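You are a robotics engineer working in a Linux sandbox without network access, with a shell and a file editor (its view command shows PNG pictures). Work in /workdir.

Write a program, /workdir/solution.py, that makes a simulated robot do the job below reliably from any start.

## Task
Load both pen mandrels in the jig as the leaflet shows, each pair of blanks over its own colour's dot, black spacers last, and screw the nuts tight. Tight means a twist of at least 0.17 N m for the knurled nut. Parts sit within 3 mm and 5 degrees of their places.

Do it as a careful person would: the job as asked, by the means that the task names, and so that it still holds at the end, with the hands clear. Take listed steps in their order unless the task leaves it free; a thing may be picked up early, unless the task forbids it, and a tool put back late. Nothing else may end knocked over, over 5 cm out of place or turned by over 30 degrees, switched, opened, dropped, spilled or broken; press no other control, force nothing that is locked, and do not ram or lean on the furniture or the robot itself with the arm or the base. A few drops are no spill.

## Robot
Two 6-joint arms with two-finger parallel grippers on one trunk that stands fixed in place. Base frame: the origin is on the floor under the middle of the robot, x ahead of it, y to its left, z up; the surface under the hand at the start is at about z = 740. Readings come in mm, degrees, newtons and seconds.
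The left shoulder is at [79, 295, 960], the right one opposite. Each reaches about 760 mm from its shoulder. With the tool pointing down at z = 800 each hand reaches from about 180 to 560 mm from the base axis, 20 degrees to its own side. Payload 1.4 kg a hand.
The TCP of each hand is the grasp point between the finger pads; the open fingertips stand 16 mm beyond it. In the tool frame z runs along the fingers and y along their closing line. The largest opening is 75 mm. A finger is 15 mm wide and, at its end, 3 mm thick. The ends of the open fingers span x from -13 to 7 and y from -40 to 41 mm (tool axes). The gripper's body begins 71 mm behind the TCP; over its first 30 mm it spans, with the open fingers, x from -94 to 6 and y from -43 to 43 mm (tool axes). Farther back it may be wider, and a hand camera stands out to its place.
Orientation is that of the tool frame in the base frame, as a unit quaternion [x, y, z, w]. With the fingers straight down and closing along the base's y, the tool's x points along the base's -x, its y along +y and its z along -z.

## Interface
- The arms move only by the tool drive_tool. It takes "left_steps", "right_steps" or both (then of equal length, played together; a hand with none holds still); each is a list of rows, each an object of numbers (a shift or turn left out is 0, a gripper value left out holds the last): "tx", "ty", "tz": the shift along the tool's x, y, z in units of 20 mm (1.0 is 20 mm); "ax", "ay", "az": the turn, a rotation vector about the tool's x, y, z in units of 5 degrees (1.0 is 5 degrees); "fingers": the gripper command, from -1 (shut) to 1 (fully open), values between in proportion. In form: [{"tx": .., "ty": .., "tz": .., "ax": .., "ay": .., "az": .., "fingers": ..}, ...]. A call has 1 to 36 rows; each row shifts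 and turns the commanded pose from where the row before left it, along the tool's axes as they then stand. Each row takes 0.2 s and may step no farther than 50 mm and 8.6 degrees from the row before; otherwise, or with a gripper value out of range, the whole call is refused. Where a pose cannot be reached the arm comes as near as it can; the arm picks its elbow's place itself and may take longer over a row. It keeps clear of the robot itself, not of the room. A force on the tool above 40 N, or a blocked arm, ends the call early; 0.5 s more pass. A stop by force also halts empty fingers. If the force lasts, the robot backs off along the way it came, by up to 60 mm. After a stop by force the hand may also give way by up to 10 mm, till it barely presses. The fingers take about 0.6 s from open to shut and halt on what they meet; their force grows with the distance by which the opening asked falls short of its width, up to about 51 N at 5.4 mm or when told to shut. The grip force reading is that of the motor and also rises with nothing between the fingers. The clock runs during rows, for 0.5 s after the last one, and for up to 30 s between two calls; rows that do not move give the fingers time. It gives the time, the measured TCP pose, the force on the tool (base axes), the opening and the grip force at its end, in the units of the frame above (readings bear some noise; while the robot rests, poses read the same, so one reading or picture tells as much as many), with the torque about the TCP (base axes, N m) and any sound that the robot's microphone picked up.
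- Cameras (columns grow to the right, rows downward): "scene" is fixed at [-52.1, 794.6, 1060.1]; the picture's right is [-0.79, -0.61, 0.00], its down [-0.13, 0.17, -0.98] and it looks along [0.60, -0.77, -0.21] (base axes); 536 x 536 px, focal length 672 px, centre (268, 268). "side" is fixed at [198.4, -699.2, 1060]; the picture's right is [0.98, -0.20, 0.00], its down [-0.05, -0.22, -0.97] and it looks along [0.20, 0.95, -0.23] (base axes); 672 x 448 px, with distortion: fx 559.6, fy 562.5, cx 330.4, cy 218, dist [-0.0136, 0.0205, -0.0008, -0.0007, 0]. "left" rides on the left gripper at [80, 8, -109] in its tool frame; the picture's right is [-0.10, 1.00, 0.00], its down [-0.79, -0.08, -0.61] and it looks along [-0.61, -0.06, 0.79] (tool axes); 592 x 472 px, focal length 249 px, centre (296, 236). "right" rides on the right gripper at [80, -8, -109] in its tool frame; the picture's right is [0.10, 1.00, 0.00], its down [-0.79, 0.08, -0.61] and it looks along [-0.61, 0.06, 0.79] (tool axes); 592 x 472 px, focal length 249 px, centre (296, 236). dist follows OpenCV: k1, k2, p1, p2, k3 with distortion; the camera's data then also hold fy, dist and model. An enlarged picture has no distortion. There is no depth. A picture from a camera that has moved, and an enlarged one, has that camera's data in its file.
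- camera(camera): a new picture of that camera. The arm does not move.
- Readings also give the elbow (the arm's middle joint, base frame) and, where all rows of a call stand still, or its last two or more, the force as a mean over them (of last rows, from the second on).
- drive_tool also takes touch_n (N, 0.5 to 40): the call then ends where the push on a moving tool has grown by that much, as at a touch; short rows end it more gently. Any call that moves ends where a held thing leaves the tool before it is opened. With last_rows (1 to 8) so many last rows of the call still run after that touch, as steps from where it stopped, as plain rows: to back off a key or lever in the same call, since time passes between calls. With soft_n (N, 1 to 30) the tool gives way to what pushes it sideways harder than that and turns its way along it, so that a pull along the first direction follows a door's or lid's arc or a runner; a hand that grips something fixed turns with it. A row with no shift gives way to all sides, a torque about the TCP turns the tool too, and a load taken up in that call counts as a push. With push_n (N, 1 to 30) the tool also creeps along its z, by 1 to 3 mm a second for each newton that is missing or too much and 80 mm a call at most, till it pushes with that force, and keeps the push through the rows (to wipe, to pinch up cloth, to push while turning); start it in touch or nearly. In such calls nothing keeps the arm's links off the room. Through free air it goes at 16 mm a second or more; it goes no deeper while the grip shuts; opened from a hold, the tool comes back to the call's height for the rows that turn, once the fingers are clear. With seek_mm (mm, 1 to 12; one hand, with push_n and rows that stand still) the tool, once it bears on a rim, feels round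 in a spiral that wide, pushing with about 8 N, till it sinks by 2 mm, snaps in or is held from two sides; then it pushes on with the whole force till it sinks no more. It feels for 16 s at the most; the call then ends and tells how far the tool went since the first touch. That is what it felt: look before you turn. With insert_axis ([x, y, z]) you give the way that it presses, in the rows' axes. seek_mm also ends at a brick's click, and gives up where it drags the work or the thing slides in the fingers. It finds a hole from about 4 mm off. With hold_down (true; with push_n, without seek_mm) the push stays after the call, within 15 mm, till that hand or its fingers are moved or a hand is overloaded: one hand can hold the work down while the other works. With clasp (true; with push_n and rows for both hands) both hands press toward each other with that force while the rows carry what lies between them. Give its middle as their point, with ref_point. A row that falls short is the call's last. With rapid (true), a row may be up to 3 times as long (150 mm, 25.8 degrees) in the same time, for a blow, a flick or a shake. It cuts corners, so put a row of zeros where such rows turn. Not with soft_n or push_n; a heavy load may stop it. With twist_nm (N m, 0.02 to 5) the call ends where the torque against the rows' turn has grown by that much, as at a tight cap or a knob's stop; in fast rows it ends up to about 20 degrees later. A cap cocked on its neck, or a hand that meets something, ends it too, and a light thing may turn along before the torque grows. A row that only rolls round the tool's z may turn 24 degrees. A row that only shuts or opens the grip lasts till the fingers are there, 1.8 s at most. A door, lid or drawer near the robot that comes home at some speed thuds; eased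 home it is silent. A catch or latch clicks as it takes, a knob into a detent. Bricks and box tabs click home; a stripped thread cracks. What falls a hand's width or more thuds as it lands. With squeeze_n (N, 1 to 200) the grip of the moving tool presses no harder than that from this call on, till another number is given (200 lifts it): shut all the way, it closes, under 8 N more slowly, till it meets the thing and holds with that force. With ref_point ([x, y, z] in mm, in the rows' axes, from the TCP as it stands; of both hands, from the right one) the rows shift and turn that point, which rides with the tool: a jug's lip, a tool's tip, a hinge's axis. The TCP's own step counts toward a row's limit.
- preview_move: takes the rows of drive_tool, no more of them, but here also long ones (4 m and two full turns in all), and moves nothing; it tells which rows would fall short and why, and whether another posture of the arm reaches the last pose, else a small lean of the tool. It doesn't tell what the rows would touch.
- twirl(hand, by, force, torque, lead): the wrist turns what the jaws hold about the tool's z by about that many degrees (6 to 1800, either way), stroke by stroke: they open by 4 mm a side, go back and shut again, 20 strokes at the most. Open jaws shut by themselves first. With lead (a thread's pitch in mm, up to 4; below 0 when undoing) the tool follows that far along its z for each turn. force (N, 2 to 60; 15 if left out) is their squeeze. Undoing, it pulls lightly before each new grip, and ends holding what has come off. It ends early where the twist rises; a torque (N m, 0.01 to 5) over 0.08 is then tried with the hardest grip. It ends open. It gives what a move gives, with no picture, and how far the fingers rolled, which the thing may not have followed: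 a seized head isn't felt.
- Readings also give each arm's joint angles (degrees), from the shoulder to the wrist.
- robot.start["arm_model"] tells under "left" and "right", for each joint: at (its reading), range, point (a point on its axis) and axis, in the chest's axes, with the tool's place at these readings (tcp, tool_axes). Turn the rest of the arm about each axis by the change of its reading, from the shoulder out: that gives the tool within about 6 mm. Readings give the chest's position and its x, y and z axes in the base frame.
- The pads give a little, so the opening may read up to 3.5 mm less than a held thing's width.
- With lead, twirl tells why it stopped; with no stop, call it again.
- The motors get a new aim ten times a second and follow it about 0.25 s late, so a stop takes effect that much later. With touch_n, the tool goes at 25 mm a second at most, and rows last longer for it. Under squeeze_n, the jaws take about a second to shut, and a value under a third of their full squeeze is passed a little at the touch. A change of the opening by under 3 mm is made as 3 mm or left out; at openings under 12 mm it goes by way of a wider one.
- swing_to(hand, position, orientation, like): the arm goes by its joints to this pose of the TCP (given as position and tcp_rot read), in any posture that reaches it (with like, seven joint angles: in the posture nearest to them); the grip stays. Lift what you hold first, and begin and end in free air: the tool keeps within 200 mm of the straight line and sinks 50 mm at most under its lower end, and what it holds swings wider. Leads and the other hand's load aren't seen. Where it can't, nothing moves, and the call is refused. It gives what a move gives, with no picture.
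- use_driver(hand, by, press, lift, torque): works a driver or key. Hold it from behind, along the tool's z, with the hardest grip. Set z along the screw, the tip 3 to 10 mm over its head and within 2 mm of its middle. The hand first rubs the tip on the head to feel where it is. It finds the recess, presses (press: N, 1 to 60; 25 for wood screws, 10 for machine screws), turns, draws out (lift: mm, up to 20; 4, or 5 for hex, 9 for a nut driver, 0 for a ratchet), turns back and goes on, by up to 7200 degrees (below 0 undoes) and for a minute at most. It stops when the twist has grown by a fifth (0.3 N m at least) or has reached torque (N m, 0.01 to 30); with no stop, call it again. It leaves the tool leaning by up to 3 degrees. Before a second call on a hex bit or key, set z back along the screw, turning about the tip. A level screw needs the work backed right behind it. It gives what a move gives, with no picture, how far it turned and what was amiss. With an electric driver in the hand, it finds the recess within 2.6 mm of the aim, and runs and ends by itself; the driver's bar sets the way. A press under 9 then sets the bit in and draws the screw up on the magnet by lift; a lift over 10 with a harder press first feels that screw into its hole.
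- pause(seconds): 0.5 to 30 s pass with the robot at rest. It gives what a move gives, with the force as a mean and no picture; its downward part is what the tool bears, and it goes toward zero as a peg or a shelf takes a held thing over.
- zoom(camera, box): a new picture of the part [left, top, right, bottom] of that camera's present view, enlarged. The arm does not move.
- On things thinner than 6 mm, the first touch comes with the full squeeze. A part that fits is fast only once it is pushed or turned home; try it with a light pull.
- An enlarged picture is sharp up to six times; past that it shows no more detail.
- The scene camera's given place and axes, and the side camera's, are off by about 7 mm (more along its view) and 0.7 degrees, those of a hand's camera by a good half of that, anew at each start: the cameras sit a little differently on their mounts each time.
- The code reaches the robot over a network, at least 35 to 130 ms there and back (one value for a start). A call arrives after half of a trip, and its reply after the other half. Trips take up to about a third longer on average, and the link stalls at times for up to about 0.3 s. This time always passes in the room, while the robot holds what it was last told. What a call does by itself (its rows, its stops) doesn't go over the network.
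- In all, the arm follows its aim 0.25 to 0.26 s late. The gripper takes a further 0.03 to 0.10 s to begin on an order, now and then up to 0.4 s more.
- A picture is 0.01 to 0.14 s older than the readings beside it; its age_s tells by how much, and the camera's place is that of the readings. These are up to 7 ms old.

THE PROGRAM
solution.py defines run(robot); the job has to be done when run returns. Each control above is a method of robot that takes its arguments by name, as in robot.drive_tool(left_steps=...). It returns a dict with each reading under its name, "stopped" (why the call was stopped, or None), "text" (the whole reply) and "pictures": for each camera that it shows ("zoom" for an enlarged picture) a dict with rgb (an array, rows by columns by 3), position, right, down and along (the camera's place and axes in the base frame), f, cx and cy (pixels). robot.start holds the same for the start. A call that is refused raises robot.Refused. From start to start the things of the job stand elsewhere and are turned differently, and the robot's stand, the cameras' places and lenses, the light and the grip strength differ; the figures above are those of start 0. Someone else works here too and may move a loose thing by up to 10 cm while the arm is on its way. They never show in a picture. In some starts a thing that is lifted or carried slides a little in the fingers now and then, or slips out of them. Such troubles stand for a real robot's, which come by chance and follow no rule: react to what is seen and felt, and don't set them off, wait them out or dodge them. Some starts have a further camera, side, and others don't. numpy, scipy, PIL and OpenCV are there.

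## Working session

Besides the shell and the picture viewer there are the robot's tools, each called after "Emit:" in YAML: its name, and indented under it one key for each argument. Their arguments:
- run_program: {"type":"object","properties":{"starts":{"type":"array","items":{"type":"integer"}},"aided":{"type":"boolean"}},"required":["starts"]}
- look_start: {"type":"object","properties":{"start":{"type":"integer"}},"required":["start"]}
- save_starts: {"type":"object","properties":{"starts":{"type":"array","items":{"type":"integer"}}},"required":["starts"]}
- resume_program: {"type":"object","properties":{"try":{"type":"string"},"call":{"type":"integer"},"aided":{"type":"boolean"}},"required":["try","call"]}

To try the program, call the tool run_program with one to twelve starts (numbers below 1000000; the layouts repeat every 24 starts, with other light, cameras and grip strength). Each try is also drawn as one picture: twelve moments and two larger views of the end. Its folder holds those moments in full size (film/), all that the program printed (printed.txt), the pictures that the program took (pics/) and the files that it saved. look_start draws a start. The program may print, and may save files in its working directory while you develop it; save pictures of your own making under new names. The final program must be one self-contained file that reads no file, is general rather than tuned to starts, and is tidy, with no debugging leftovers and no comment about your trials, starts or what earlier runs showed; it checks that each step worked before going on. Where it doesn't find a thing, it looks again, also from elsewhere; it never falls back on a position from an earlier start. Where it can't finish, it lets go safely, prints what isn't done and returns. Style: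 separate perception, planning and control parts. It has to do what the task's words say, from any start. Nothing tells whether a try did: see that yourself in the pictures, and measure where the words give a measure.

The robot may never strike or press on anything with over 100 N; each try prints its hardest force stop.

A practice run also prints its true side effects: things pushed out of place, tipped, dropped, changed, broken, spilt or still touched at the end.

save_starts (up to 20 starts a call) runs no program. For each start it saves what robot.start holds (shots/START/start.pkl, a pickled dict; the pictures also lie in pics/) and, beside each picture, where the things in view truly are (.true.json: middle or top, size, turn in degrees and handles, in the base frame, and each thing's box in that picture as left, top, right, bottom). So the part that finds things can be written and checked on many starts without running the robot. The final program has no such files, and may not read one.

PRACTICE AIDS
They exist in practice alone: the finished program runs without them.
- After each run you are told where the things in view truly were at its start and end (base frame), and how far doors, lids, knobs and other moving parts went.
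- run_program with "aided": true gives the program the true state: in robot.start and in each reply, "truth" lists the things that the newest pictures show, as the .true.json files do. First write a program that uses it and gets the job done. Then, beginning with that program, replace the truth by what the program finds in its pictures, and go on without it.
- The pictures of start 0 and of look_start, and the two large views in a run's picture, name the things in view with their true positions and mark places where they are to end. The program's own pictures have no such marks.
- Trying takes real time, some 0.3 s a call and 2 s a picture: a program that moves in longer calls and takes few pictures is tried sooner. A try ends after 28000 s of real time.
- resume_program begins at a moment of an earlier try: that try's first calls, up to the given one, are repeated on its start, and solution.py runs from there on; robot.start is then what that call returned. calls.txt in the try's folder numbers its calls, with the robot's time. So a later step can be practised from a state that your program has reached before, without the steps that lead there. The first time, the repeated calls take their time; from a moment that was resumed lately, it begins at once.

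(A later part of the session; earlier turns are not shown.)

```bash
cd /workdir; cat src/a_base.py src/h_job.py
```

```text
"""Load two pen mandrels in their jig and screw the nuts tight.

Lengths are in mm and angles in degrees, in the robot's base frame.  The file has four parts:
perception, the arms' calibration, planning and control, followed by the job itself.
"""
from contextlib import suppress
from copy import copy
from dataclasses import dataclass, field, replace
from functools import cached_property, partial
from itertools import combinations, product

import cv2
import numpy as np
from scipy.sparse.csgraph import dijkstra
from scipy.spatial.transform import Rotation

# ======================================================================================
# Dimensions of the kit and of the hand
# ======================================================================================

TABLE = 740.0
AREA = ((190.0, 760.0), (-680.0, 680.0))                         # the table within the arms' reach
UP = np.array([0.0, 0.0, 1.0])

PARTS = {"steel": (6.5, 11.0), "brass": (8.0, 12.0), "spacer": (7.5, 16.0), "nut": (12.5, 11.0),
         "yellow": (9.5, 50.0), "purple": (9.5, 50.0)}           # half width and height
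BLANKS = ("yellow", "purple")
COUNTS = {"steel": 4, "brass": 2, "spacer": 2, "nut": 2, "yellow": 2, "purple": 2}
ORDER = ("mandrel", "steel", "blank", "brass", "blank", "steel", "spacer", "nut")
WEIGHTS = {"steel": 0.08, "brass": 0.16, "spacer": 0.1, "nut": 0.4, "yellow": 0.2, "purple": 0.2, "mandrel": 2.0}
CHAMFERS = {"steel": 0.45, "brass": 0.5, "spacer": 0.5, "nut": 0.9}
BLANK_CHAMFERS = (1.1, 0.6)                              # along it, and round its ends
BORE, BORE_MOUTH = 3.3, 4.15

JIG_HEIGHT, JIG_HALF, JIG_FOOT = 67.0, (33.0, 85.0), (47.0, 99.0)
SOCKET_OFFSET, SOCKET_MOUTH, DOT_OFFSET, DOT_RADIUS = 55.0, 13.3, 23.5, 6.5
RACK_HEIGHT, RACK_HALF, RACK_FOOT, RACK_PITCH = 56.0, (56.0, 23.0), (80.0, 36.0), 68.0
FOOT_HEIGHT, RACK_SEAT = 8.0, 11.0
SOCKET_DEPTH, HEX_TURN = 10.0, 0.0

MANDREL, SHANK, COLLAR_TOP, FIRST_SEAT = 240.0, 46.0, 72.0, 73.5   # measured from its lower end
THREAD, PITCH, NUT_START = 16.0, 1.0, 228.5
ROD_RADIUS, COLLAR_FLAT, SHANK_RADIUS, SHANK_END = 3.1, 11.0, 8.75, 7.7

HEIGHTS = {"jig": JIG_HEIGHT, "rack": RACK_HEIGHT, "socket": 0.0, "mandrel": MANDREL,
           **{kind: height for kind, (_, height) in PARTS.items()}}

FULL_GAP = 75.0


class Trouble(Exception):
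    """A step did not work."""


class Unseen(Trouble):
    """A look did not show what it should."""


class Barred(Trouble):
    """An arm finds no way to a pose."""


class Stopped(Trouble):
    """The robot ended a move early."""


class Retry(Trouble):
    """A step did not work, but the map is still right."""


class Hopeless(Exception):
    """The job can't be finished."""


# ======================================================================================
# Geometry
# ======================================================================================

def unit(v):
    return v / (np.linalg.norm(v, axis=-1, keepdims=True) + 1e-12)


def turned(vector):
    """Matrices of rotation vectors that are given in degrees."""
    vector = np.asarray(vector, float)
    flat = Rotation.from_rotvec(np.radians(vector.reshape(-1, 3))).as_matrix()
    return flat.reshape(vector.shape + (3,))


def turn_of(matrix):
    """Rotation vectors, in degrees, of matrices."""
    flat = Rotation.from_matrix(matrix.reshape(-1, 3, 3)).as_rotvec(degrees=True)
    return flat.reshape(matrix.shape[:-1])


def yawed(angle):
    return turned(np.multiply.outer(angle, UP))


def heading(angle):
    return yawed(angle)[..., 0]


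def bearing(v):
    return np.degrees(np.arctan2(v[..., 1], v[..., 0]))


def wrap(angle, period=360.0):
    return (angle + period / 2) % period - period / 2


def evenly(limit, step):
    """Values from -limit to limit, about step apart, with zero among them."""
    count = int(limit / step + 0.5)
    return np.arange(-count, count + 1) * limit / max(count, 1)


def level_distance(a, b):
    return np.linalg.norm((np.asarray(a) - b)[..., :2], axis=-1)


def tool_axes(azimuth, tilt, spin=0.0):
    """The tool leaning by tilt from straight down toward azimuth, then rolled by spin."""
    return (yawed(azimuth) @ turned(np.multiply.outer(180.0 - np.asarray(tilt), [0, 1, 0]))
            @ yawed(spin))


def pose_of(place, axes):
    """Homogeneous matrices of places and axes."""
    place, axes = np.asarray(place, float), np.asarray(axes, float)
    pose = np.zeros(np.broadcast_shapes(place.shape[:-1], axes.shape[:-2]) + (4, 4))
    pose[..., :3, :3], pose[..., :3, 3], pose[..., 3, 3] = axes, place, 1.0
    return pose


def shifted(pose, shift):
    return pose_of(pose[..., :3, 3] + shift, pose[..., :3, :3])


def swung(pose, centre, angles):
    """A pose turned about the upright through centre, rising and sinking as on the thread."""
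    return pose_of(centre + np.multiply.outer(angles, UP) * PITCH / 360, yawed(angles)) @ shifted(pose, -centre)


def carried(pose, points):
    """Points given in a pose's own axes, in the frame of that pose."""
    return points @ np.swapaxes(pose[..., :3, :3], -1, -2) + pose[..., None, :3, 3]


def difference(goal, pose):
    """The shift and the turn that take pose to goal."""
    turn = turn_of(goal[..., :3, :3] @ np.swapaxes(pose[..., :3, :3], -1, -2))
    return np.concatenate([goal[..., :3, 3] - pose[..., :3, 3], turn], -1)


@dataclass(eq=False)
class Body:
    """A rigid thing; `at` is the middle of its lower face."""
    kind: str
    at: np.ndarray
    axes: np.ndarray = field(default_factory=lambda: np.eye(3))
    score: float = 0.0
    colours: tuple = ()
    feature: object = None                               # the piece of it that is looked for, if not all
    pivot: float = None                                  # the height of that piece

    def point(self, local):
        return self.at + np.asarray(local, float) @ self.axes.T

    def local(self, point):
        return (point - self.at) @ self.axes

    @property
    def yaw(self):
        return bearing(self.axes[:, 0])

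    @property
    def height(self):
        return HEIGHTS[self.kind]

    @property
    def middle(self):
        return self.point([0, 0, self.height / 2 if self.pivot is None else self.pivot])

    @property
    def top(self):
        return self.point([0, 0, self.height])

    @property
    def pose(self):
        return pose_of(self.at, self.axes)

    def moved(self, shift, turn=(0, 0, 0)):
        """A copy that is shifted, and turned about its middle."""
        turn = turned(turn)
        return replace(self, at=self.middle + shift + turn @ (self.at - self.middle), axes=turn @ self.axes)

    def posed(self, pose):
        return replace(self, at=pose[:3, 3].copy(), axes=pose[:3, :3].copy())

# ======================================================================================
# The job
# ======================================================================================

class Job:
    MOST_SETBACKS = 20

    def __init__(self, robot):
        self.world = World()
        self.arms = [Arm(robot, side, self.world) for side in ("left", "right")]
        self.survey = Survey(self.arms, self.world)
        self.worker, self.transfer = None, None          # these stay set while a step is unfinished

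    def call_up(self, arm):
        self.survey.take_turn(arm)
        self.worker = Worker(arm, self.world)
        return self.worker

    def take(self, transfer):
        worker, body = self.call_up(transfer.arm), transfer.body
        try:
            (worker.take_mandrel if body.kind == "mandrel" else worker.take_part)(body, transfer.grip, transfer.taking)
        except Trouble as trouble:
            self.world.mishaps.append((transfer.arm.chain, body.pose @ transfer.grip.tool(transfer.taking)))
            if body in self.world.loose(*PARTS) and not isinstance(trouble, (Retry, Barred)):
                self.world.bodies.remove(body)
            raise

    def deliver(self, transfer):
        worker, goal, grip = self.worker, transfer.goal, transfer.grip
        if isinstance(goal, Body):
            return worker.put_down(goal.at, grip, goal.yaw + transfer.leaving + grip.askew)
        fit_in = {"mandrel": worker.insert_mandrel, "nut": worker.start_nut}.get(transfer.body.kind, worker.thread_part)
        for attempts_left in (2, 1, 0):
            try:
                return fit_in(goal, self.world.jig.yaw + transfer.leaving)
            except Trouble as trouble:
                if not (attempts_left and worker.holds()):
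                    entry = pose_of(goal.entry(transfer.body), self.world.jig.axes)
                    self.world.mishaps.append((transfer.arm.chain, entry @ grip.tool(transfer.leaving)))
                    raise
                print(f"Trying again: {trouble}.")
                worker.arm.back_off()

    def recover(self):
        """Get the hand empty and into the open after a setback."""
        arm, transfer = self.worker.arm, self.transfer
        if self.worker.holds():
            arm.back_off()
            self.worker.put_back(transfer.body, transfer.grip, transfer.body.yaw + transfer.taking + transfer.grip.askew)
        else:
            arm.open(min(arm.gap + 2 * JAW_ROOM, FULL_GAP))
            arm.back_off()

    def step(self):
        """Do the next thing that is left to do."""
        loose_nuts = [stack for stack in self.world.stacks if stack.needs is None and not stack.tight]
        if self.worker:
            self.recover()
        elif self.world.missing():
            self.survey.review(self.transfer.body.at)
        elif loose_nuts:
            arm, grip, azimuth = best_wrench(self.arms, self.world, loose_nuts[0])
            self.call_up(arm).screw_down(loose_nuts[0], grip, azimuth)
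        else:
            transfer = next_transfer(self.arms, self.world)
            if transfer is None:
                raise Hopeless("no hand can get at the next part")
            self.transfer = transfer
            self.take(transfer)
            self.deliver(transfer)
        self.worker = None

    def work(self):
        self.survey.run()
        setbacks = 0
        while self.worker or not all(stack.tight for stack in self.world.stacks):
            try:
                self.step()
            except Trouble as trouble:
                print(f"Setback: {trouble}.")
                setbacks += 1
                if setbacks > self.MOST_SETBACKS:
                    raise Hopeless("there were too many setbacks") from trouble

    def finish(self):
        """Leave the hands empty and clear, and tell what is left undone."""
        for _ in range(2):
            with suppress(Trouble):
                if self.worker:
                    self.recover()
                self.worker = None
        for arm in self.arms:
            with suppress(Trouble):
                arm.park()
        for stack in self.world.stacks:
            if stack.needs:
                print(f"The {stack.colour} side still lacks: {', '.join(ORDER[len(stack.bodies):])}.")
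            elif not stack.tight:
                print(f"The nut on the {stack.colour} side is not tight.")


def run(robot):
    job = Job(robot)
    try:
        job.work()
        print("Both mandrels are loaded and their nuts are tight.")
    except (Hopeless, Trouble) as reason:
        print(f"The job is not done: {reason}.")
    job.finish()
```

```bash
cd /workdir; cat src/e_control.py src/f_survey.py
```

```text
# ======================================================================================
# Control
# ======================================================================================

# Degrees by which each joint trails its aim: without load, for each N m of load, and to one side.
FRICTION = np.array([0.37, 0.65, 1.0, 0.75, 0.85, 0.85])
LOAD_FRICTION = np.array([0, 0.095, 0, 0.25, 0, 0])
BIAS = np.array([0.0, -0.35, -0.1, 0.0, 0.0, 0.0])
COMPLIANCE = np.array([0, 0.6, 0.7, 5, 5, 5])             # degrees for each N m that a held thing adds
STICTION = np.array([0.45, 0.6, 0.45, 0.4, 0.4, 0.35])
TAP_GAIN = np.array([0.45, 0.38, 0.48, 0.4, 0.42, 0.38])   # how far a joint follows a tap of one row
GEAR_PLAY, READING_NOISE = 0.15, 0.1


class Arm:
    """One arm with its hand and camera."""

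    def __init__(self, robot, side, world):
        self.robot, self.side, self.world = robot, side, world
        self.chain = Chain(robot.start, side)
        self.play, self.joints, self.load = np.zeros(6), self.chain.zero, None
        self.stiction = np.array([STICTION] * 2)         # downward and upward, as last felt
        self.drift = np.zeros(6)                         # by how much moves have lately missed
        self.read(robot.start)
        self.aim = self.joints
        self.command = self.chain.read_pose(self.joints)

    # ---- Readings

    def read(self, reply):
        self.reply = reply
        pose = pose_of(self.reading("position"), Rotation.from_quat(self.reading("tcp_rot")).as_matrix())
        self.moved_to(self.chain.joints_at(pose, self.reading("joint angles")[JOINTS], [0.05] * 3 + [0.1] * 3))

    def reading(self, name):
        return np.array(self.reply[f"{self.side}_{name}"], float)

    def moved_to(self, joints):
        change = joints - self.joints
        self.play = np.clip(self.play + change * (np.abs(change) > READING_NOISE) / GEAR_PLAY, -1, 1)
        self.joints = joints

    gap = property(lambda self: float(self.reading("finger_gap")))
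    twist = property(lambda self: float(self.reading("torque")[2]))
    pose = property(lambda self: self.chain.pose(self.joints, self.play))
    held = property(lambda self: self.load.posed(self.pose @ self.load.pose))

    def view(self, box):
        """An enlarged picture, with the camera where it truly is."""
        view = View(self.robot.zoom(camera=self.side, box=[int(edge) for edge in box])["pictures"]["zoom"])
        tool = view.pose @ np.linalg.inv(self.chain.read_mount)
        self.moved_to(self.chain.joints_at(tool, self.joints, [0.05] * 3 + [0.01] * 3))
        view.pose = self.pose @ self.chain.mount()
        return view

    def wide_view(self):
        """The half of the picture that the hand leaves free, at twice the size."""
        width, height = self.frame.size // 2
        left, right = self.view((0, 0, width, height)), self.view((width, 0, 2 * width, height))
        gain = np.median((left.rgb[:, -1] + 1.0) / (right.rgb[:, 0] + 1.0), 0)
        halves = [left.rgb / np.maximum(gain, 1), right.rgb * np.minimum(gain, 1)]
        left.rgb, left.pose = np.hstack(halves).round().astype(np.uint8), right.pose
        return left

    def close_view(self, points, border=8.0):
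        """An enlarged picture of these points, with a border in mm."""
        frame = self.frame
        pixels = frame.project(points)
        reach = np.ptp(pixels, axis=0) / 2 + border * frame.focal / frame.depth(points).min()
        half = frame.size / 2 * np.clip((2 * reach / frame.size).max(), 1 / 6, 1)
        middle = np.clip((pixels.min(0) + pixels.max(0)) / 2, half, frame.size - half)
        return self.view(np.r_[middle - half, middle + half].round())

    @property
    def frame(self):
        """The camera as it now stands, without a new picture."""
        view = copy(self.chain.lens)
        view.pose = self.pose @ self.chain.mount()
        return view

    # ---- Moves

    def rows_to(self, aim, rapid):
        """The rows that take the commanded pose to these joint aims."""
        goal, rows = self.chain.read_pose(aim), []
        shift, turn = np.split(difference(goal, self.command), 2)
        count = int(max(np.linalg.norm(shift) / 49, np.linalg.norm(turn) / 8.5) / (1 + 2 * rapid)) + 1
        for _ in range(count):
            values = np.r_[shift @ self.command[:3, :3] / 20, turn @ self.command[:3, :3] / 5] / count
            rows.append(dict(zip(("tx", "ty", "tz", "ax", "ay", "az"), values.tolist())))
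            self.command = pose_of(self.command[:3, 3] + shift / count, turned(turn / count) @ self.command[:3, :3])
        self.command, self.aim = goal, aim
        self.moved_to(np.clip(self.joints, aim - 3.5 * FRICTION, aim + 3.5 * FRICTION))
        return rows

    def drive(self, aims, **options):
        """Go through joint aims, a row each."""
        self.send([row for aim in aims for row in self.rows_to(aim, "rapid" in options)], **options)

    def send(self, rows, **options):
        for first in range(0, len(rows), 36):
            self.read(self.robot.drive_tool(**{f"{self.side}_steps": rows[first:first + 36]}, **options))
            stopped = self.reply["stopped"] or any("out of reach" in key for key in self.reply) and "out of reach"
            if stopped:
                self.aim, self.command = self.joints, self.chain.read_pose(self.joints)
                self.resync()
                raise Stopped(f"the {self.side} arm was stopped: {stopped}")

    def resync(self):
        """Tell the arm its commanded pose outright; rows only tell it steps, whose errors add up."""
        with suppress(self.robot.Refused):
            self.read(self.robot.swing_to(hand=self.side, position=self.command[:3, 3].tolist(),
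                                          orientation=Rotation.from_matrix(self.command[:3, :3]).as_quat().tolist(),
                                          like=self.reading("joint angles").tolist()))

    def friction(self, joints):
        return FRICTION + LOAD_FRICTION * np.abs(self.chain.loads(joints))

    def bias(self, joints):
        """The middle of the friction's band: the aim that leaves each joint free of it."""
        if self.load is None:
            return BIAS + self.drift
        lifts = np.degrees(self.chain.jacobian(self.chain.links(joints), self.load.middle)[..., 2, :]) / 1000
        return BIAS + self.drift + COMPLIANCE * WEIGHTS[self.load.kind] * lifts

    def glide(self, way, rest=2, **options):
        """Go through joint poses, a row each, with aims that lead them by the friction."""
        way = np.vstack([way] + [way[-1]] * rest)
        leads = [np.clip((self.aim - self.bias(self.joints) - self.joints) / self.friction(self.joints), -1, 1)]
        for step in np.diff(way, axis=0, prepend=[self.joints]):
            leads.append(np.clip(leads[-1] + step / 0.15, -1, 1))
        self.drive(way + self.bias(way) + leads[1:] * self.friction(way), **options)

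    def tap(self, wanted):
        """Move the joints by small angles: a short, strong aim breaks their friction."""
        before, way = self.joints, np.sign(wanted)
        index = (way > 0).astype(int), np.arange(6)
        middle = before + self.bias(before)
        kick = way * (self.friction(before) + self.stiction[index]) + wanted / TAP_GAIN
        self.drive([middle, middle + kick, middle + wanted, middle + wanted], rapid=True)
        self.play[0] = 0.0                               # the jolt leaves the first joint anywhere in its play
        short = (np.abs(wanted) - (self.joints - before) * way) * np.abs(way)
        stuck = (short > 0.85 * np.abs(wanted)) & (way != 0)
        self.stiction[index] = np.clip(self.stiction[index] + 0.1 * stuck + np.clip(short, -0.25, 0.1) / 2, -0.3, 1.1)

    def miss(self, goal, point=(0, 0, 0)):
        """The shift of a point of the tool, and the turn, that would take the tool to the goal."""
        offset = pose_of(point, np.eye(3))
        return difference(goal @ offset, self.pose @ offset)

    def settle(self, goal, level, upright, turn=1.0, point=(0, 0, 0), tries=16):
        """Bring the tool within these tolerances of the goal; tells whether that was reached."""
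        allowed = np.array([level, level, upright, turn, turn, turn])
        for _ in range(tries):
            miss = self.miss(goal, point) / allowed
            if np.linalg.norm(miss) < 1:
                return True
            slope = self.chain.jacobian(self.chain.links(self.joints), point) / allowed[:, None]
            effects = np.linalg.norm(slope, axis=0)
            for held_still in (1e6, 0.0):                # the first joint has most play, so it is spared if it can be
                wanted = np.linalg.solve(slope.T @ slope + np.diag(0.03 * effects ** 2 + 0.3 + held_still * np.eye(6)[0]),
                                         slope.T @ miss)
                if np.linalg.norm(miss - slope @ wanted) < 0.8:
                    break
            if np.abs(wanted[:3]).max() > 1.0 or np.abs(wanted).max() > 2.0:
                self.follow([self.reach(goal)], 12)
            else:
                worth = np.abs(wanted) * effects
                self.tap(np.clip(wanted, -0.6, 0.6) * (worth > min(0.3, worth.max() / 2)))
        return np.linalg.norm(self.miss(goal, point) / allowed) < 1

    def follow(self, way, step=45.0, rest=2):
        self.glide(paced([self.joints, *way], step), rest)

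    def straight(self, *goals, step=9.0, **options):
        """Move the tool along straight lines through these poses."""
        pose, poses = self.pose, []
        for goal in goals:
            change = difference(goal, pose)
            count = int(np.linalg.norm(change * TURN_WEIGHT) / step) + 2
            shares = np.linspace(0, 1, count + 1)[1:, None]
            poses += list(pose_of(pose[:3, 3] + shares * change[:3], turned(shares * change[3:]) @ pose[:3, :3]))
            pose = goal
        way, reached = self.chain.solve(np.array(poses), self.joints)
        if not reached.all():
            raise Barred(f"the {self.side} arm can't go straight to its goal")
        self.glide(way, **options)

    def nodded(self, joints, depth):
        """These joints, with the hand lowered by the shoulder alone."""
        return joints + [0, -depth / self.chain.jacobian(self.chain.links(joints))[2, 1], 0, 0, 0, 0]

    def nod(self, depth):
        """Lower the hand in a way that lets no other joint stray."""
        self.glide(np.linspace(self.joints, self.nodded(self.joints, depth), 6)[1:])

    def above(self, pose, depth):
        """The pose from which a nod of that depth leads to this one."""
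        return self.chain.pose(self.nodded(self.reach(pose), -depth))

    def swing(self, pose, centre, first, last, step=6.0, **options):
        """Turn the tool from a pose about the upright through centre, from one angle to another."""
        count = int(abs(last - first) / step) + 2
        angles = np.interp(np.arange(1.0, count + 1), [0, 1, count - 1, count], [0, 0.5, count - 1.5, count - 1]) / (count - 1)
        way, reached = self.chain.solve(swung(pose, centre, first + angles * (last - first)))
        if not reached.all():
            raise Barred(f"the {self.side} arm can't swing round the nut")
        self.glide(way, **options)

    def back_off(self):
        """Out from between the things, by the way that leaves most room."""
        steps, options = np.linspace(0.2, 1, 5)[:, None], []
        for back, up in ((0, 50), (STAND_OFF, 0), (STAND_OFF, 20), (30, 45), (0, 20)):
            goals = shifted(self.pose, steps * (up * UP - back * forward(self.pose)))
            joints, reached = self.chain.solve(goals, self.joints)
            if reached.all():
                options.append((clearance(self.chain, joints, self.world.solids(), self.gap, self.load).sum(), goals[-1]))
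        if options:
            self.straight(max(options, key=lambda option: option[0])[1])

    def travel(self, goal):
        self.resync()
        way = route(self.chain, self.joints, goal, self.world.solids(), self.gap, self.load)
        if way is None:
            raise Barred(f"the {self.side} arm has no free way")
        moving = np.abs(goal - way[-2]) > 1.5
        self.follow(way[1:])
        self.drift += 0.2 * np.clip(goal - self.joints, -1, 1) * moving

    def reach(self, pose):
        """Joint readings for a pose near the present one, or else in the usual posture."""
        for near in (self.joints, None)[::1 if level_distance(pose[:3, 3], self.pose[:3, 3]) < 100 else -1]:
            joints, reached = self.chain.solve(pose, near)
            if reached:
                return joints
        raise Barred(f"the {self.side} arm can't reach its goal")

    def rise(self):
        """From the start, straight up to over the tallest thing."""
        place = self.pose[:3, 3] * [1, 1, 0] + (TABLE + 312) * UP
        axes = tool_axes(bearing(place - self.chain.points[0]), 22)
        self.follow([self.chain.solve(pose_of(place, axes), self.joints)[0]])

    def park(self):
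        """Out of the other arm's way."""
        outward = np.sign(self.chain.points[0, 1]) * 60
        place = self.chain.points[0] * [1, 1, 0] + 290 * heading(outward) + (TABLE + 315) * UP
        goal = self.chain.solve(pose_of(place, tool_axes(outward, 20)))[0]
        if span(goal, self.joints) > 60:
            self.travel(goal)

    # ---- Fingers

    def open(self, gap=FULL_GAP):
        self.load = None
        self.send([{"fingers": 2 * min(gap / FULL_GAP, 1.0) - 1}, {}])

    def shut(self, force):
        self.send([{"fingers": -1.0}, {}], squeeze_n=force)

class Survey:
    """Looks over the table with both hands, calibrates the arms and maps what it finds."""

    def __init__(self, arms, world):
        self.arms, self.world = arms, world
        self.shots, self.fingertips, self.places, self.calibrated = [], {}, [], False
        self.random = np.random.default_rng(0)
        cells = np.stack(np.meshgrid(*[np.arange(*ends, 30) for ends in AREA], [TABLE + 6]), -1).reshape(-1, 3)
        self.cells = cells[np.min([level_distance(cells, arm.chain.points[0]) for arm in arms], 0) < 700]
        self.unseen = np.ones(len(self.cells))

    def take_turn(self, arm):
        for other in self.arms:
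            if other is not arm:
                other.park()

    def shoot(self, arm):
        view = arm.wide_view()
        sightings = [(part.kind, view.project(part.middle), part.score, part.yaw) for part in find_parts(view, 0.52)]
        view.forget()
        self.unseen *= 1 - 0.75 * in_sight(arm.chain, arm.joints[None], self.cells, self.screens())[0]
        return Shot(arm.chain, arm.joints, arm.play, view, sightings)

    def screens(self):
        return [solid for body in self.world.of_kind("jig", "rack") for solid in solids_of(body)]

    def learn(self, arm):
        """Take a shot and let it correct the calibration."""
        known = [part for part, _ in gather(self.shots, 16)]
        self.shots.append(self.shoot(arm))
        if not self.calibrated:
            align(self.shots[-1], known)
            self.calibrate(22)

    def calibrate(self, tolerance):
        return adjust([arm.chain for arm in self.arms], self.shots, gather(self.shots, tolerance), self.fingertips)

    def interest(self):
        """What a look at each cell is worth: most where it is unseen and near to known parts."""
        known = [part.at for part, _ in gather(self.shots, 16)] + self.places
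        nearest = level_distance(self.cells[:, None], known or [[400.0, 0, TABLE]]).min(1)
        return self.unseen * (0.15 + np.exp(-(nearest / 170) ** 2))

    def go_to_best(self, arm, poses, merit):
        for index in np.argsort(-merit)[:8]:
            way = route(arm.chain, arm.joints, poses[index], self.world.solids(), arm.gap, arm.load)
            if way:
                return arm.follow(way[1:], rest=4)
        raise Trouble(f"the {arm.side} arm finds no place to look from")

    def explore(self, arm, looks):
        """Look from above at the parts of the table that have been seen least."""
        self.take_turn(arm)
        poses = viewpoints(arm.chain, self.world, 900, TABLE + 295, (8, 38), self.random)
        sight = in_sight(arm.chain, poses, self.cells, self.screens())
        for _ in range(looks):
            marks = np.array([part.middle for part, _ in gather(self.shots, 16)]).reshape(-1, 3)
            overlap = np.minimum(in_sight(arm.chain, poses, marks, self.screens()).sum(1), 4) + 0.5
            self.go_to_best(arm, poses, sight @ self.interest() * overlap)
            self.learn(arm)

    def refine(self, arm, looks):
        """Look at the parts from postures like those of the work, each unlike those before."""
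        self.take_turn(arm)
        poses = viewpoints(arm.chain, self.world, 900, TABLE + 130, (20, 48), self.random)
        marks = np.array([part.middle for part, members in gather(self.shots, 12) if len(members) > 1])
        sight = np.minimum(in_sight(arm.chain, poses, marks, self.screens()).sum(1), 7)
        for _ in range(looks):
            before = np.array([shot.joints for shot in self.shots if shot.chain is arm.chain])
            self.go_to_best(arm, poses, sight * np.linalg.norm(poses[:, None] - before, axis=-1).min(1) ** 0.7)
            self.learn(arm)

    def see_fingertips(self, arm):
        views = [shot.view for shot in self.shots if shot.chain is arm.chain]
        own = copy(views[0])
        own.pose = arm.chain.mount()
        self.fingertips[arm.chain] = find_fingertips(views, own.project(FINGERTIP * [[1, -1, 1], [1, 1, 1]]))

    def map_fixtures(self):
        views = [shot.view for shot in self.shots]
        jig, rack = find_jig(views), find_mandrels(views)
        if jig and rack:
            self.world.jig, self.world.bodies = jig, [jig, *rack]
        return bool(jig and rack)

    def map_parts(self):
        """Put the best-seen parts of each kind on the map; tells whether all are there."""
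        self.world.bodies = [body for body in self.world.bodies if body not in self.world.loose(*PARTS)]
        views = [shot.view for shot in self.shots]
        for part, members in sorted(gather(self.shots, 10), key=lambda group: -group[0].score):
            if (len(self.world.of_kind(part.kind)) < COUNTS[part.kind] and len(members) > 1
                    and all(level_distance(part.at, other.at) > 12 for other in self.world.bodies)):
                self.world.bodies.append(confirm(part, views, [3, 3, 0, 0, 0, 10 * (part.kind in BLANKS)], (3, 2, 2)))
        return not self.world.missing()

    def map_clutter(self):
        solids = [solid for body in self.world.bodies for solid in solids_of(body)]
        circles = find_clutter([shot.view for shot in self.shots], lambda cells: distances(cells + UP, solids) < 25)
        self.world.clutter = [column(place, radius + 20) for place, radius in circles]

    def review(self, lost):
        """Map the loose parts anew, after one was not where it should be."""
        self.places = [part.at for part in self.world.loose(*PARTS)] + [lost]
        self.shots, self.unseen = [], np.ones(len(self.cells))
        for attempt in range(5):
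            for arm in sorted(self.arms, key=lambda arm: level_distance(arm.pose[:3, 3], lost)):
                self.explore(arm, 2 if attempt else 3)
            if self.map_parts():
                return
        raise Hopeless(f"a part is not found again ({', '.join(self.world.missing())})")

    def run(self):
        for arm in self.arms:
            arm.rise()
        for attempt in range(4):
            for arm in self.arms:
                self.explore(arm, 3 if attempt else 5)
            self.calibrate(14)
            if self.map_fixtures():
                break
        else:
            raise Trouble("the jig and the mandrels were not found")
        self.map_parts()
        self.map_clutter()
        for arm in self.arms[::-1]:
            self.refine(arm, 5)
            self.see_fingertips(arm)
        for attempt in range(4):
            self.calibrate(10)
            if self.map_fixtures() and self.map_parts():
                break
            for arm in self.arms:
                self.explore(arm, 2)
        else:
            raise Trouble("not all parts were found")
        self.map_clutter()
        self.world.mark_spots()
        self.world.stacks, self.calibrated = [Stack(self.world.jig, side) for side in (1, -1)], True
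```

```bash
cd /workdir; cat src/g_skills.py
```

```text
# ======================================================================================
# Skills
# ======================================================================================

USUAL_SQUEEZE, FULL_SQUEEZE = 22, 200
SQUEEZE = {"mandrel": FULL_SQUEEZE, "nut": 30}
SNUG, TIGHT = 0.13, 0.28                                 # N m; the job asks for 0.17 at least
NUT_GAP = 46.0
READY = 7.0                                              # over the tip, which a held part then leaves in sight


def collar_of(mandrel, sunk=0.0):
    return replace(mandrel, feature=partial(collar_contour, sunk=sunk), pivot=60.0)


def tip_of(stack, bare=MANDREL - 40):
    """A mandrel with the piece to aim by: its tip, or the spacer right under it."""
    if stack.needs == "nut":
        low = stack.filled - HEIGHTS["spacer"]
        return replace(stack.bodies[0], feature=partial(raised_contour, kind="spacer", low=low), pivot=low + 8)
    return replace(stack.bodies[0], feature=partial(tip_contour, bare=max(bare, stack.filled + 2)), pivot=MANDREL - 6)


class Worker:
    """What one arm can do with the parts."""

    def __init__(self, arm, world):
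        self.arm, self.world = arm, world

    # ---- Looking

    def look(self, body, radius, turning=(0, 0, 0), farther=0.03, least=0.55, held=False):
        """A close look at a body that lies within radius mm of where it is thought to be."""
        arm = self.arm
        view = arm.close_view(contour(body, arm.frame.eye)[0], radius)
        screens = [other for other in self.world.of_kind("mandrel", *PARTS) if level_distance(other.at, body.at) > 14
                   and level_distance(other.at, view.eye) < level_distance(body.at, view.eye)]
        for screen in screens + [arm.held] if arm.load and not held else screens:
            for hull in hulls_of(screen):
                view.hide(hull)
        found = locate(body, view, radius, turning, farther, 1.5 * (held and body.height > 30))
        if found.score < least:
            raise Unseen(f"the {body.kind} is not seen where it should be")
        return Fix(found, unit(found.middle - view.eye), 1.0 if body.kind in PARTS or body.feature else 2.0, view)

    def holds(self):
        load = self.arm.load
        return load is not None and width_of(load) - 4 < self.arm.gap < width_of(load, 45 * (load.kind in BLANKS)) + 2.5

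    def find_load(self, turning):
        """Look for the held thing where it was, then where it may have slid or swung to."""
        held, pads = self.arm.held, self.arm.pose[:3, 1]
        axis, clear = held.axes[:, 2], 0.48 if held.kind == "steel" else 0.58
        fixes = [self.look(held, 6, turning * axis, farther=0.0, least=0.0, held=True)]
        for slid, swing in product((10, 35, 60) if held.kind == "mandrel" else (5,), (0, 18)):
            if fixes[-1].body.score > clear:
                break
            rough = self.look(held.moved(-slid * axis), 15, swing * pads, least=0.0, held=True).body
            fixes.append(self.look(rough, 4, swing / 4 * pads, farther=0.0, least=0.0, held=True))
            fixes[-1].body.score -= 0.08 * bool(swing)
        fix = max(fixes, key=lambda each: each.body.score)
        if fix.body.score < clear - 0.15:
            raise Unseen(f"the {held.kind} is not seen in the hand")
        if fix.body.axes[:, 2] @ axis < 0.998:
            return fix.body
        expected = held.moved(axis * ((fix.body.middle - held.middle) @ axis))
        found = combined([Fix(expected, fix.sight, 0.5), replace(fix, along=1.0)], 0.5)
        return found.moved(np.cross(fix.sight, np.cross(fix.body.middle - found.middle, fix.sight)))

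    def look_at_load(self, turning=0.0):
        """Correct where the held thing sits between the fingers."""
        arm = self.arm
        if not self.holds():
            raise Trouble(f"the {arm.load.kind} is not in the hand")
        found = self.find_load(turning)
        print("   load", (found.at - arm.held.at).round(1), turn_of(found.axes @ arm.held.axes.T).round(1), "%.2f" % found.score)
        arm.load = found.posed(np.linalg.inv(arm.pose) @ found.pose)

    def lift(self, body, grip, height, turning=0.0):
        """Raise a thing just gripped; if it has slid in the fingers, set it back."""
        arm = self.arm
        self.world.bodies.remove(body)
        arm.straight(shifted(arm.pose, height * UP))
        self.look_at_load(turning)
        if arm.load.local(grip.pinch)[2] > (grip.height + 15 if body.kind == "mandrel" else body.height + 1.5):
            arm.straight(shifted(arm.pose, min(body.at[2] - arm.held.at[2], 0) * UP), step=7)
            arm.open(arm.gap + 2 * JAW_ROOM)
            self.world.bodies.append(body)
            arm.back_off()
            raise Retry(f"the {body.kind} slid in the fingers")

    def holding(self, pose):
        """The tool's pose that puts the held thing at this one."""
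        return pose @ np.linalg.inv(self.arm.load.pose)

    # ---- Taking

    def close_on(self, body, grip):
        """Shut the fingers, which pull the body into line with their pads."""
        arm = self.arm
        arm.shut(SQUEEZE.get(body.kind, USUAL_SQUEEZE))
        if not width_of(body) - 4 < arm.gap < width_of(body, 45 * bool(grip.askew)) + 2.5:
            raise Trouble(f"the fingers did not close on the {body.kind} as they should")
        load = body.posed(np.linalg.inv(arm.pose) @ body.pose)
        pinch = load.point([0, 0, grip.height])
        axes = turned(np.degrees(np.cross(load.axes[:, 2], unit(load.axes[:, 2] * [1, 0, 1])))) @ load.axes
        askew = wrap(bearing(axes[1]), 90) * (body.kind in BLANKS and not grip.askew)
        arm.load = replace(load, at=pinch * [1, 0, 1] - grip.height * axes[:, 2], axes=axes @ yawed(askew))

    def take_mandrel(self, mandrel, grip, azimuth):
        arm, tool = self.arm, grip.tool(azimuth)
        arm.open(30)
        arm.travel(arm.reach(shifted(mandrel.pose @ tool, -STAND_OFF * forward(mandrel.pose @ tool))))
        fixes = [self.look(collar_of(mandrel), 12, 6 * UP)]
        arm.straight(fixes[0].body.pose @ tool)
        found = combined(fixes + [self.look(fixes[0].body, 5, 3 * UP)])
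        arm.settle(found.pose @ tool, 1.0, 2.5)
        self.close_on(found, grip)
        arm.load.feature, arm.load.pivot = shank_contour, 45.0
        self.lift(mandrel, grip, SHANK + 22)

    def take_part(self, part, grip, azimuth):
        arm, tool, hover = self.arm, grip.tool(azimuth), hover_height(part, grip) * UP
        turning = 4 * UP * (part.kind in BLANKS)
        arm.open(width_of(part, grip.askew) + 2 * JAW_ROOM)
        arm.travel(arm.reach(shifted(part.pose @ tool, hover)))
        fixes = [self.look(part, 9, turning)]
        found = combined([Fix(part, UP, 0.0), *fixes], 3.0)
        arm.settle(shifted(found.pose @ tool, hover), 2.0, 6.0, 2.0)
        arm.straight(arm.above(found.pose @ tool, 5), step=7)
        for _ in range(3):
            with suppress(Trouble):                      # from this low, a neighbour may hide it
                fixes.append(self.look(found, 5, farther=0.0, least=0.45))
                found = combined(fixes)
            ready = arm.above(found.pose @ tool, 5)
            if np.hypot(*arm.miss(ready)[:2]) < 1.5:
                break
            arm.settle(ready, 1.1, 2.5, 1.5)
        arm.nod(0.5 - arm.miss(found.pose @ tool)[2])
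        print("   pick", arm.miss(found.pose @ tool)[:3])
        self.close_on(found, grip)
        self.lift(part, grip, hover[2] + 10, 45 * bool(grip.askew))

    # ---- Fitting

    def upright_at(self, place, azimuth):
        """The pose of the held thing, upright at a place, with the fingers pointing along azimuth."""
        own = np.linalg.inv(self.arm.load.pose)
        return pose_of(place, yawed(azimuth - bearing(forward(own))))

    def bring(self, pose, step=6.0):
        """Move the held thing straight to a pose; returns how far above it the thing stays."""
        self.arm.straight(self.holding(pose), step=step)
        return self.arm.held.at[2] - pose[2, 3]

    def retreat(self):
        self.arm.straight(shifted(self.arm.pose, -STAND_OFF * forward(self.arm.pose)))

    def let_go(self):
        self.arm.open(width_of(self.arm.load) + 2 * JAW_ROOM + 2)
        self.retreat()

    def put_down(self, spot, grip, azimuth):
        arm, hover = self.arm, (hover_height(self.arm.load, grip) + 5) * UP
        arm.travel(arm.reach(shifted(self.holding(self.upright_at(spot, azimuth)), hover)))
        with suppress(Unseen):                           # the table stops it in any case
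            self.look_at_load()
        goal = self.holding(self.upright_at(spot, azimuth))
        arm.straight(arm.above(goal, 6), step=7)
        arm.nod(3 - arm.miss(goal)[2])
        part = replace(arm.held, at=arm.held.at * [1, 1, 0] + TABLE * UP, axes=yawed(arm.held.yaw))
        arm.open(width_of(part, grip.askew) + 2 * JAW_ROOM)
        arm.straight(shifted(arm.pose, hover), step=7)
        self.look(part, 6, 4 * UP * (part.kind in BLANKS))
        self.world.bodies.append(part)

    def enter(self, mouth):
        """Feel the held mandrel's taper into a hole."""
        arm = self.arm
        arm.travel(arm.reach(self.holding(shifted(mouth, 14 * UP))))
        self.look_at_load()
        for offset in feeling_round(2.5):
            arm.settle(self.holding(shifted(mouth, offset + 3 * UP)), 0.8, 3.0, point=arm.load.at)
            if self.bring(shifted(mouth, offset - 22 * UP)) < 6.5:
                return
            self.bring(shifted(mouth, offset + 4 * UP))
        raise Trouble("the mandrel does not enter its hole")

    def put_back(self, body, grip, azimuth):
        """Return the held thing to where it was taken from."""
        if body.kind != "mandrel":
            return self.put_down(body.at, grip, azimuth)
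        seat = self.upright_at(body.at, azimuth)
        self.enter(shifted(seat, SHANK * UP))
        self.bring(shifted(seat, -2 * UP))
        self.world.bodies.append(body)
        self.let_go()

    def find_socket(self, stack, tool):
        """Place a socket by looking past the held mandrel on both sides."""
        socket, ahead, fixes = Body("socket", stack.socket, self.world.jig.axes), forward(tool), []
        for side in (45, -45):
            self.arm.travel(self.arm.reach(shifted(tool, side * np.cross(UP, ahead) - 70 * ahead)))
            fixes.append(self.look(socket, 9))
        return combined(fixes)

    def insert_mandrel(self, stack, azimuth):
        arm, jig = self.arm, self.world.jig
        axes = self.upright_at(stack.socket, azimuth)[:3, :3]
        axes = yawed(wrap(jig.yaw - bearing(axes[:, 0]), 60)) @ axes
        over = self.holding(pose_of(stack.socket + 18 * UP, axes))
        socket = self.find_socket(stack, over)
        self.enter(pose_of(socket.at, axes))
        depth = SHANK + SOCKET_DEPTH
        for twist in (0, 5, -5, 10, -10, 18, -18, 0):
            left = self.bring(pose_of(socket.at - (depth + 4) * UP, yawed(twist) @ axes))
            if left < 7.5:
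                break
        self.let_go()
        mandrel = Body("mandrel", socket.at - depth * UP, jig.axes)
        stack.bodies.append(mandrel)
        self.world.bodies.append(mandrel)
        found = self.look(collar_of(mandrel, SOCKET_DEPTH + 2), 14, 30 * UP).body
        if found.at[2] - mandrel.at[2] > 5:
            stack.bodies.clear()
            mandrel.at, mandrel.axes = mandrel.at + SOCKET_DEPTH * UP, found.axes
            raise Retry("the mandrel stands too high in its socket")

    def aim_at_tip(self, stack, azimuth, offset, fixes):
        """Hold the part over the rod, from where a nod puts it on the tip."""
        arm = self.arm
        for attempt in range(8):
            tip = combined(fixes)
            ready = arm.above(self.holding(self.upright_at(tip.top + offset, azimuth)), READY)
            miss = arm.miss(ready, arm.load.at)
            if attempt == 0:
                arm.straight(ready)
                self.look_at_load()
            elif np.hypot(*miss[:2]) < 0.7 + 0.05 * attempt and abs(miss[2]) < 2.5:
                break
            else:
                arm.settle(ready, 0.55, 2.0, 2.0, point=arm.load.at, tries=8)
            fixes.append(self.look(tip, 5, least=0.25))
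        stack.shift(tip.top - stack.bodies[0].top)

    def engage(self, stack, azimuth):
        """Put the held part's bore over the rod's tip; a part that meets the tip slides ahead on it."""
        arm = self.arm
        arm.travel(arm.reach(self.holding(self.upright_at(stack.bodies[0].top + 26 * UP, azimuth))))
        for ahead in (-0.4, -1.5, -0.4, -3.0, 1.5):
            fixes = [self.look(tip_of(stack), 8, least=0.25)]
            self.aim_at_tip(stack, azimuth, ahead * heading(azimuth), fixes)
            top = stack.bodies[0].top
            arm.nod(arm.held.at[2] - top[2] + 9)
            print("   engage", ahead, arm.held.at - top, np.array([(f.body.top - top) @ f.sight for f in fixes]).round(1))
            if top[2] - arm.held.at[2] > 4.5 and level_distance(top, arm.held.at) < 5:
                return
            arm.nod(-16)
        raise Trouble(f"the {arm.load.kind} does not go onto the rod")

    def see_seated(self, stack, part):
        """Enter a part in its stack once it is seen to sit there."""
        arm, pose = self.arm, self.arm.pose
        for aside in (0, 25, -25):
            with suppress(Trouble):
                if aside:
                    arm.travel(arm.reach(shifted(pose, aside * pose[:3, 1] - 15 * forward(pose))))
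                found = self.look(part, 7, 45 * UP * (part.kind in BLANKS), least=0.42).body
                print("   seated %.2f" % found.score, found.at - part.at, "yaw %.0f" % wrap(found.yaw - self.world.jig.yaw, 90))
                if abs(found.at[2] - part.at[2]) < 5:
                    stack.bodies.append(part)
                    return self.world.bodies.append(part)
        raise Unseen(f"the {part.kind} is not seen on the rod")

    def thread_part(self, stack, azimuth):
        """Lead the held part down the rod as far as the hand can go, and let it slide home."""
        arm = self.arm
        self.engage(stack, azimuth)
        top, seat = stack.bodies[0].top, stack.seat(arm.load)
        start, part = self.holding(self.upright_at(top, azimuth)), arm.load.posed(self.upright_at(seat, azimuth))
        depth = free_depth(arm, start, top[2] - seat[2] - 2, self.world)
        arm.straight(shifted(start, -min(depth, part.height + THREAD + 4) * UP))
        apart = 0.0
        with suppress(Unseen):
            apart = level_distance(self.look(tip_of(stack, MANDREL), 12, least=0.4).body.top, arm.held.top)
        print("   apart %.1f" % apart)
        if apart > 6.5:
            arm.straight(shifted(start, 2 * READY * UP))
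            raise Trouble(f"the {part.kind} went past the rod")
        with suppress(Stopped):
            arm.straight(shifted(start, -depth * UP))
        print("   lowered", "%.0f of %.0f" % (depth, top[2] - seat[2]), arm.miss(shifted(start, -depth * UP))[:3].round(1))
        self.let_go()
        self.see_seated(stack, part)

    # ---- The nut

    def start_nut(self, stack, azimuth):
        """Slide the nut down to where the thread takes it, and give it its first turn."""
        arm = self.arm
        self.engage(stack, azimuth)
        seat = stack.bodies[0].point([0, 0, NUT_START])
        nut, start = arm.load.posed(self.upright_at(seat, azimuth)), self.holding(self.upright_at(seat - UP, azimuth))
        with suppress(Stopped):
            arm.nod(arm.held.at[2] - seat[2] + 3)
            arm.swing(start, seat, 0, max(free_turn(arm, start, seat, self.world.solids(stack.bodies)), -90), twist_nm=SNUG)
        arm.open(NUT_GAP)
        arm.swing(start, seat, -arm.miss(start)[5], 0, 8)
        self.retreat()
        self.see_seated(stack, nut)

    def wrench(self, start, centre):
        """Turn a snug nut in small steps; returns the greatest twist that two readings agreed on."""
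        arm = self.arm
        arm.swing(start, centre, 0, -6, 3)
        idle = max(0.02, arm.twist)
        arm.shut(FULL_SQUEEZE)
        twists, gaps = [0.0], []
        for angle in np.arange(-6, -50, -2.0):
            arm.swing(start, centre, angle, angle - 2)
            twists.append(arm.twist - idle)
            gaps.append(arm.gap)
            if twists[-1] > TIGHT:
                arm.send([{}])
                twists[-1] = min(twists[-1], arm.twist - idle + 0.03)
            if twists[-1] > TIGHT or arm.gap < 2 * PARTS["nut"][0] - 4:
                break
        print("   wrench idle %.2f" % idle, np.array(twists), np.array(gaps))
        return max(twists)

    def line_up(self, stack, tool, look):
        """Put the open fingers round the nut; returns the tool's pose."""
        arm, nut = self.arm, stack.bodies[-1]
        if look:
            arm.resync()
            with suppress(Unseen):
                stack.shift((self.look(nut, 4, farther=0.0, least=0.35).body.at - nut.at) * [0.5, 0.5, 1])
        arm.settle(nut.pose @ tool, 1.8, 3.0, 2.0, tries=5)
        return nut.pose @ tool

    def screw_down(self, stack, grip, azimuth):
        """Turn the nut stroke by stroke till it is snug, then wrench it tight."""
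        arm, nut, tool = self.arm, stack.bodies[-1], grip.tool(azimuth)
        nut.axes = np.eye(3)
        arm.open(NUT_GAP)
        arm.travel(arm.reach(shifted(nut.pose @ tool, -STAND_OFF * forward(tool))))
        stack.shift(self.look(nut, 8, least=0.35).body.at - nut.at)
        arm.straight(nut.pose @ tool)
        sweep = free_turn(arm, nut.pose @ tool, nut.at, self.world.solids(stack.bodies))
        twist = 0.0
        for stroke in range(12 + int(8 * 360 / max(-sweep, 30))):
            start = self.line_up(stack, tool, twist > SNUG or stroke % 3 == 0)
            try:
                if twist >= SNUG:
                    twist = self.wrench(start, nut.at)
                else:
                    arm.shut(USUAL_SQUEEZE)
                    arm.swing(start, nut.at, 0, sweep, twist_nm=SNUG)
            except Stopped:
                twist = SNUG
            angle = -arm.miss(start)[5]
            print("   stroke", stroke, "%.0f" % angle, arm.gap, "%.2f" % twist, "over spacer %.1f" % (nut.at[2] - stack.bodies[-2].top[2]))
            nut.at = nut.at + angle / 360 * PITCH * UP
            arm.open(NUT_GAP)
            arm.swing(start, nut.at, angle, 0, 8)
            if twist > TIGHT:
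                stack.tight = True
                return self.retreat()
        raise Trouble("the nut does not get tight")
```

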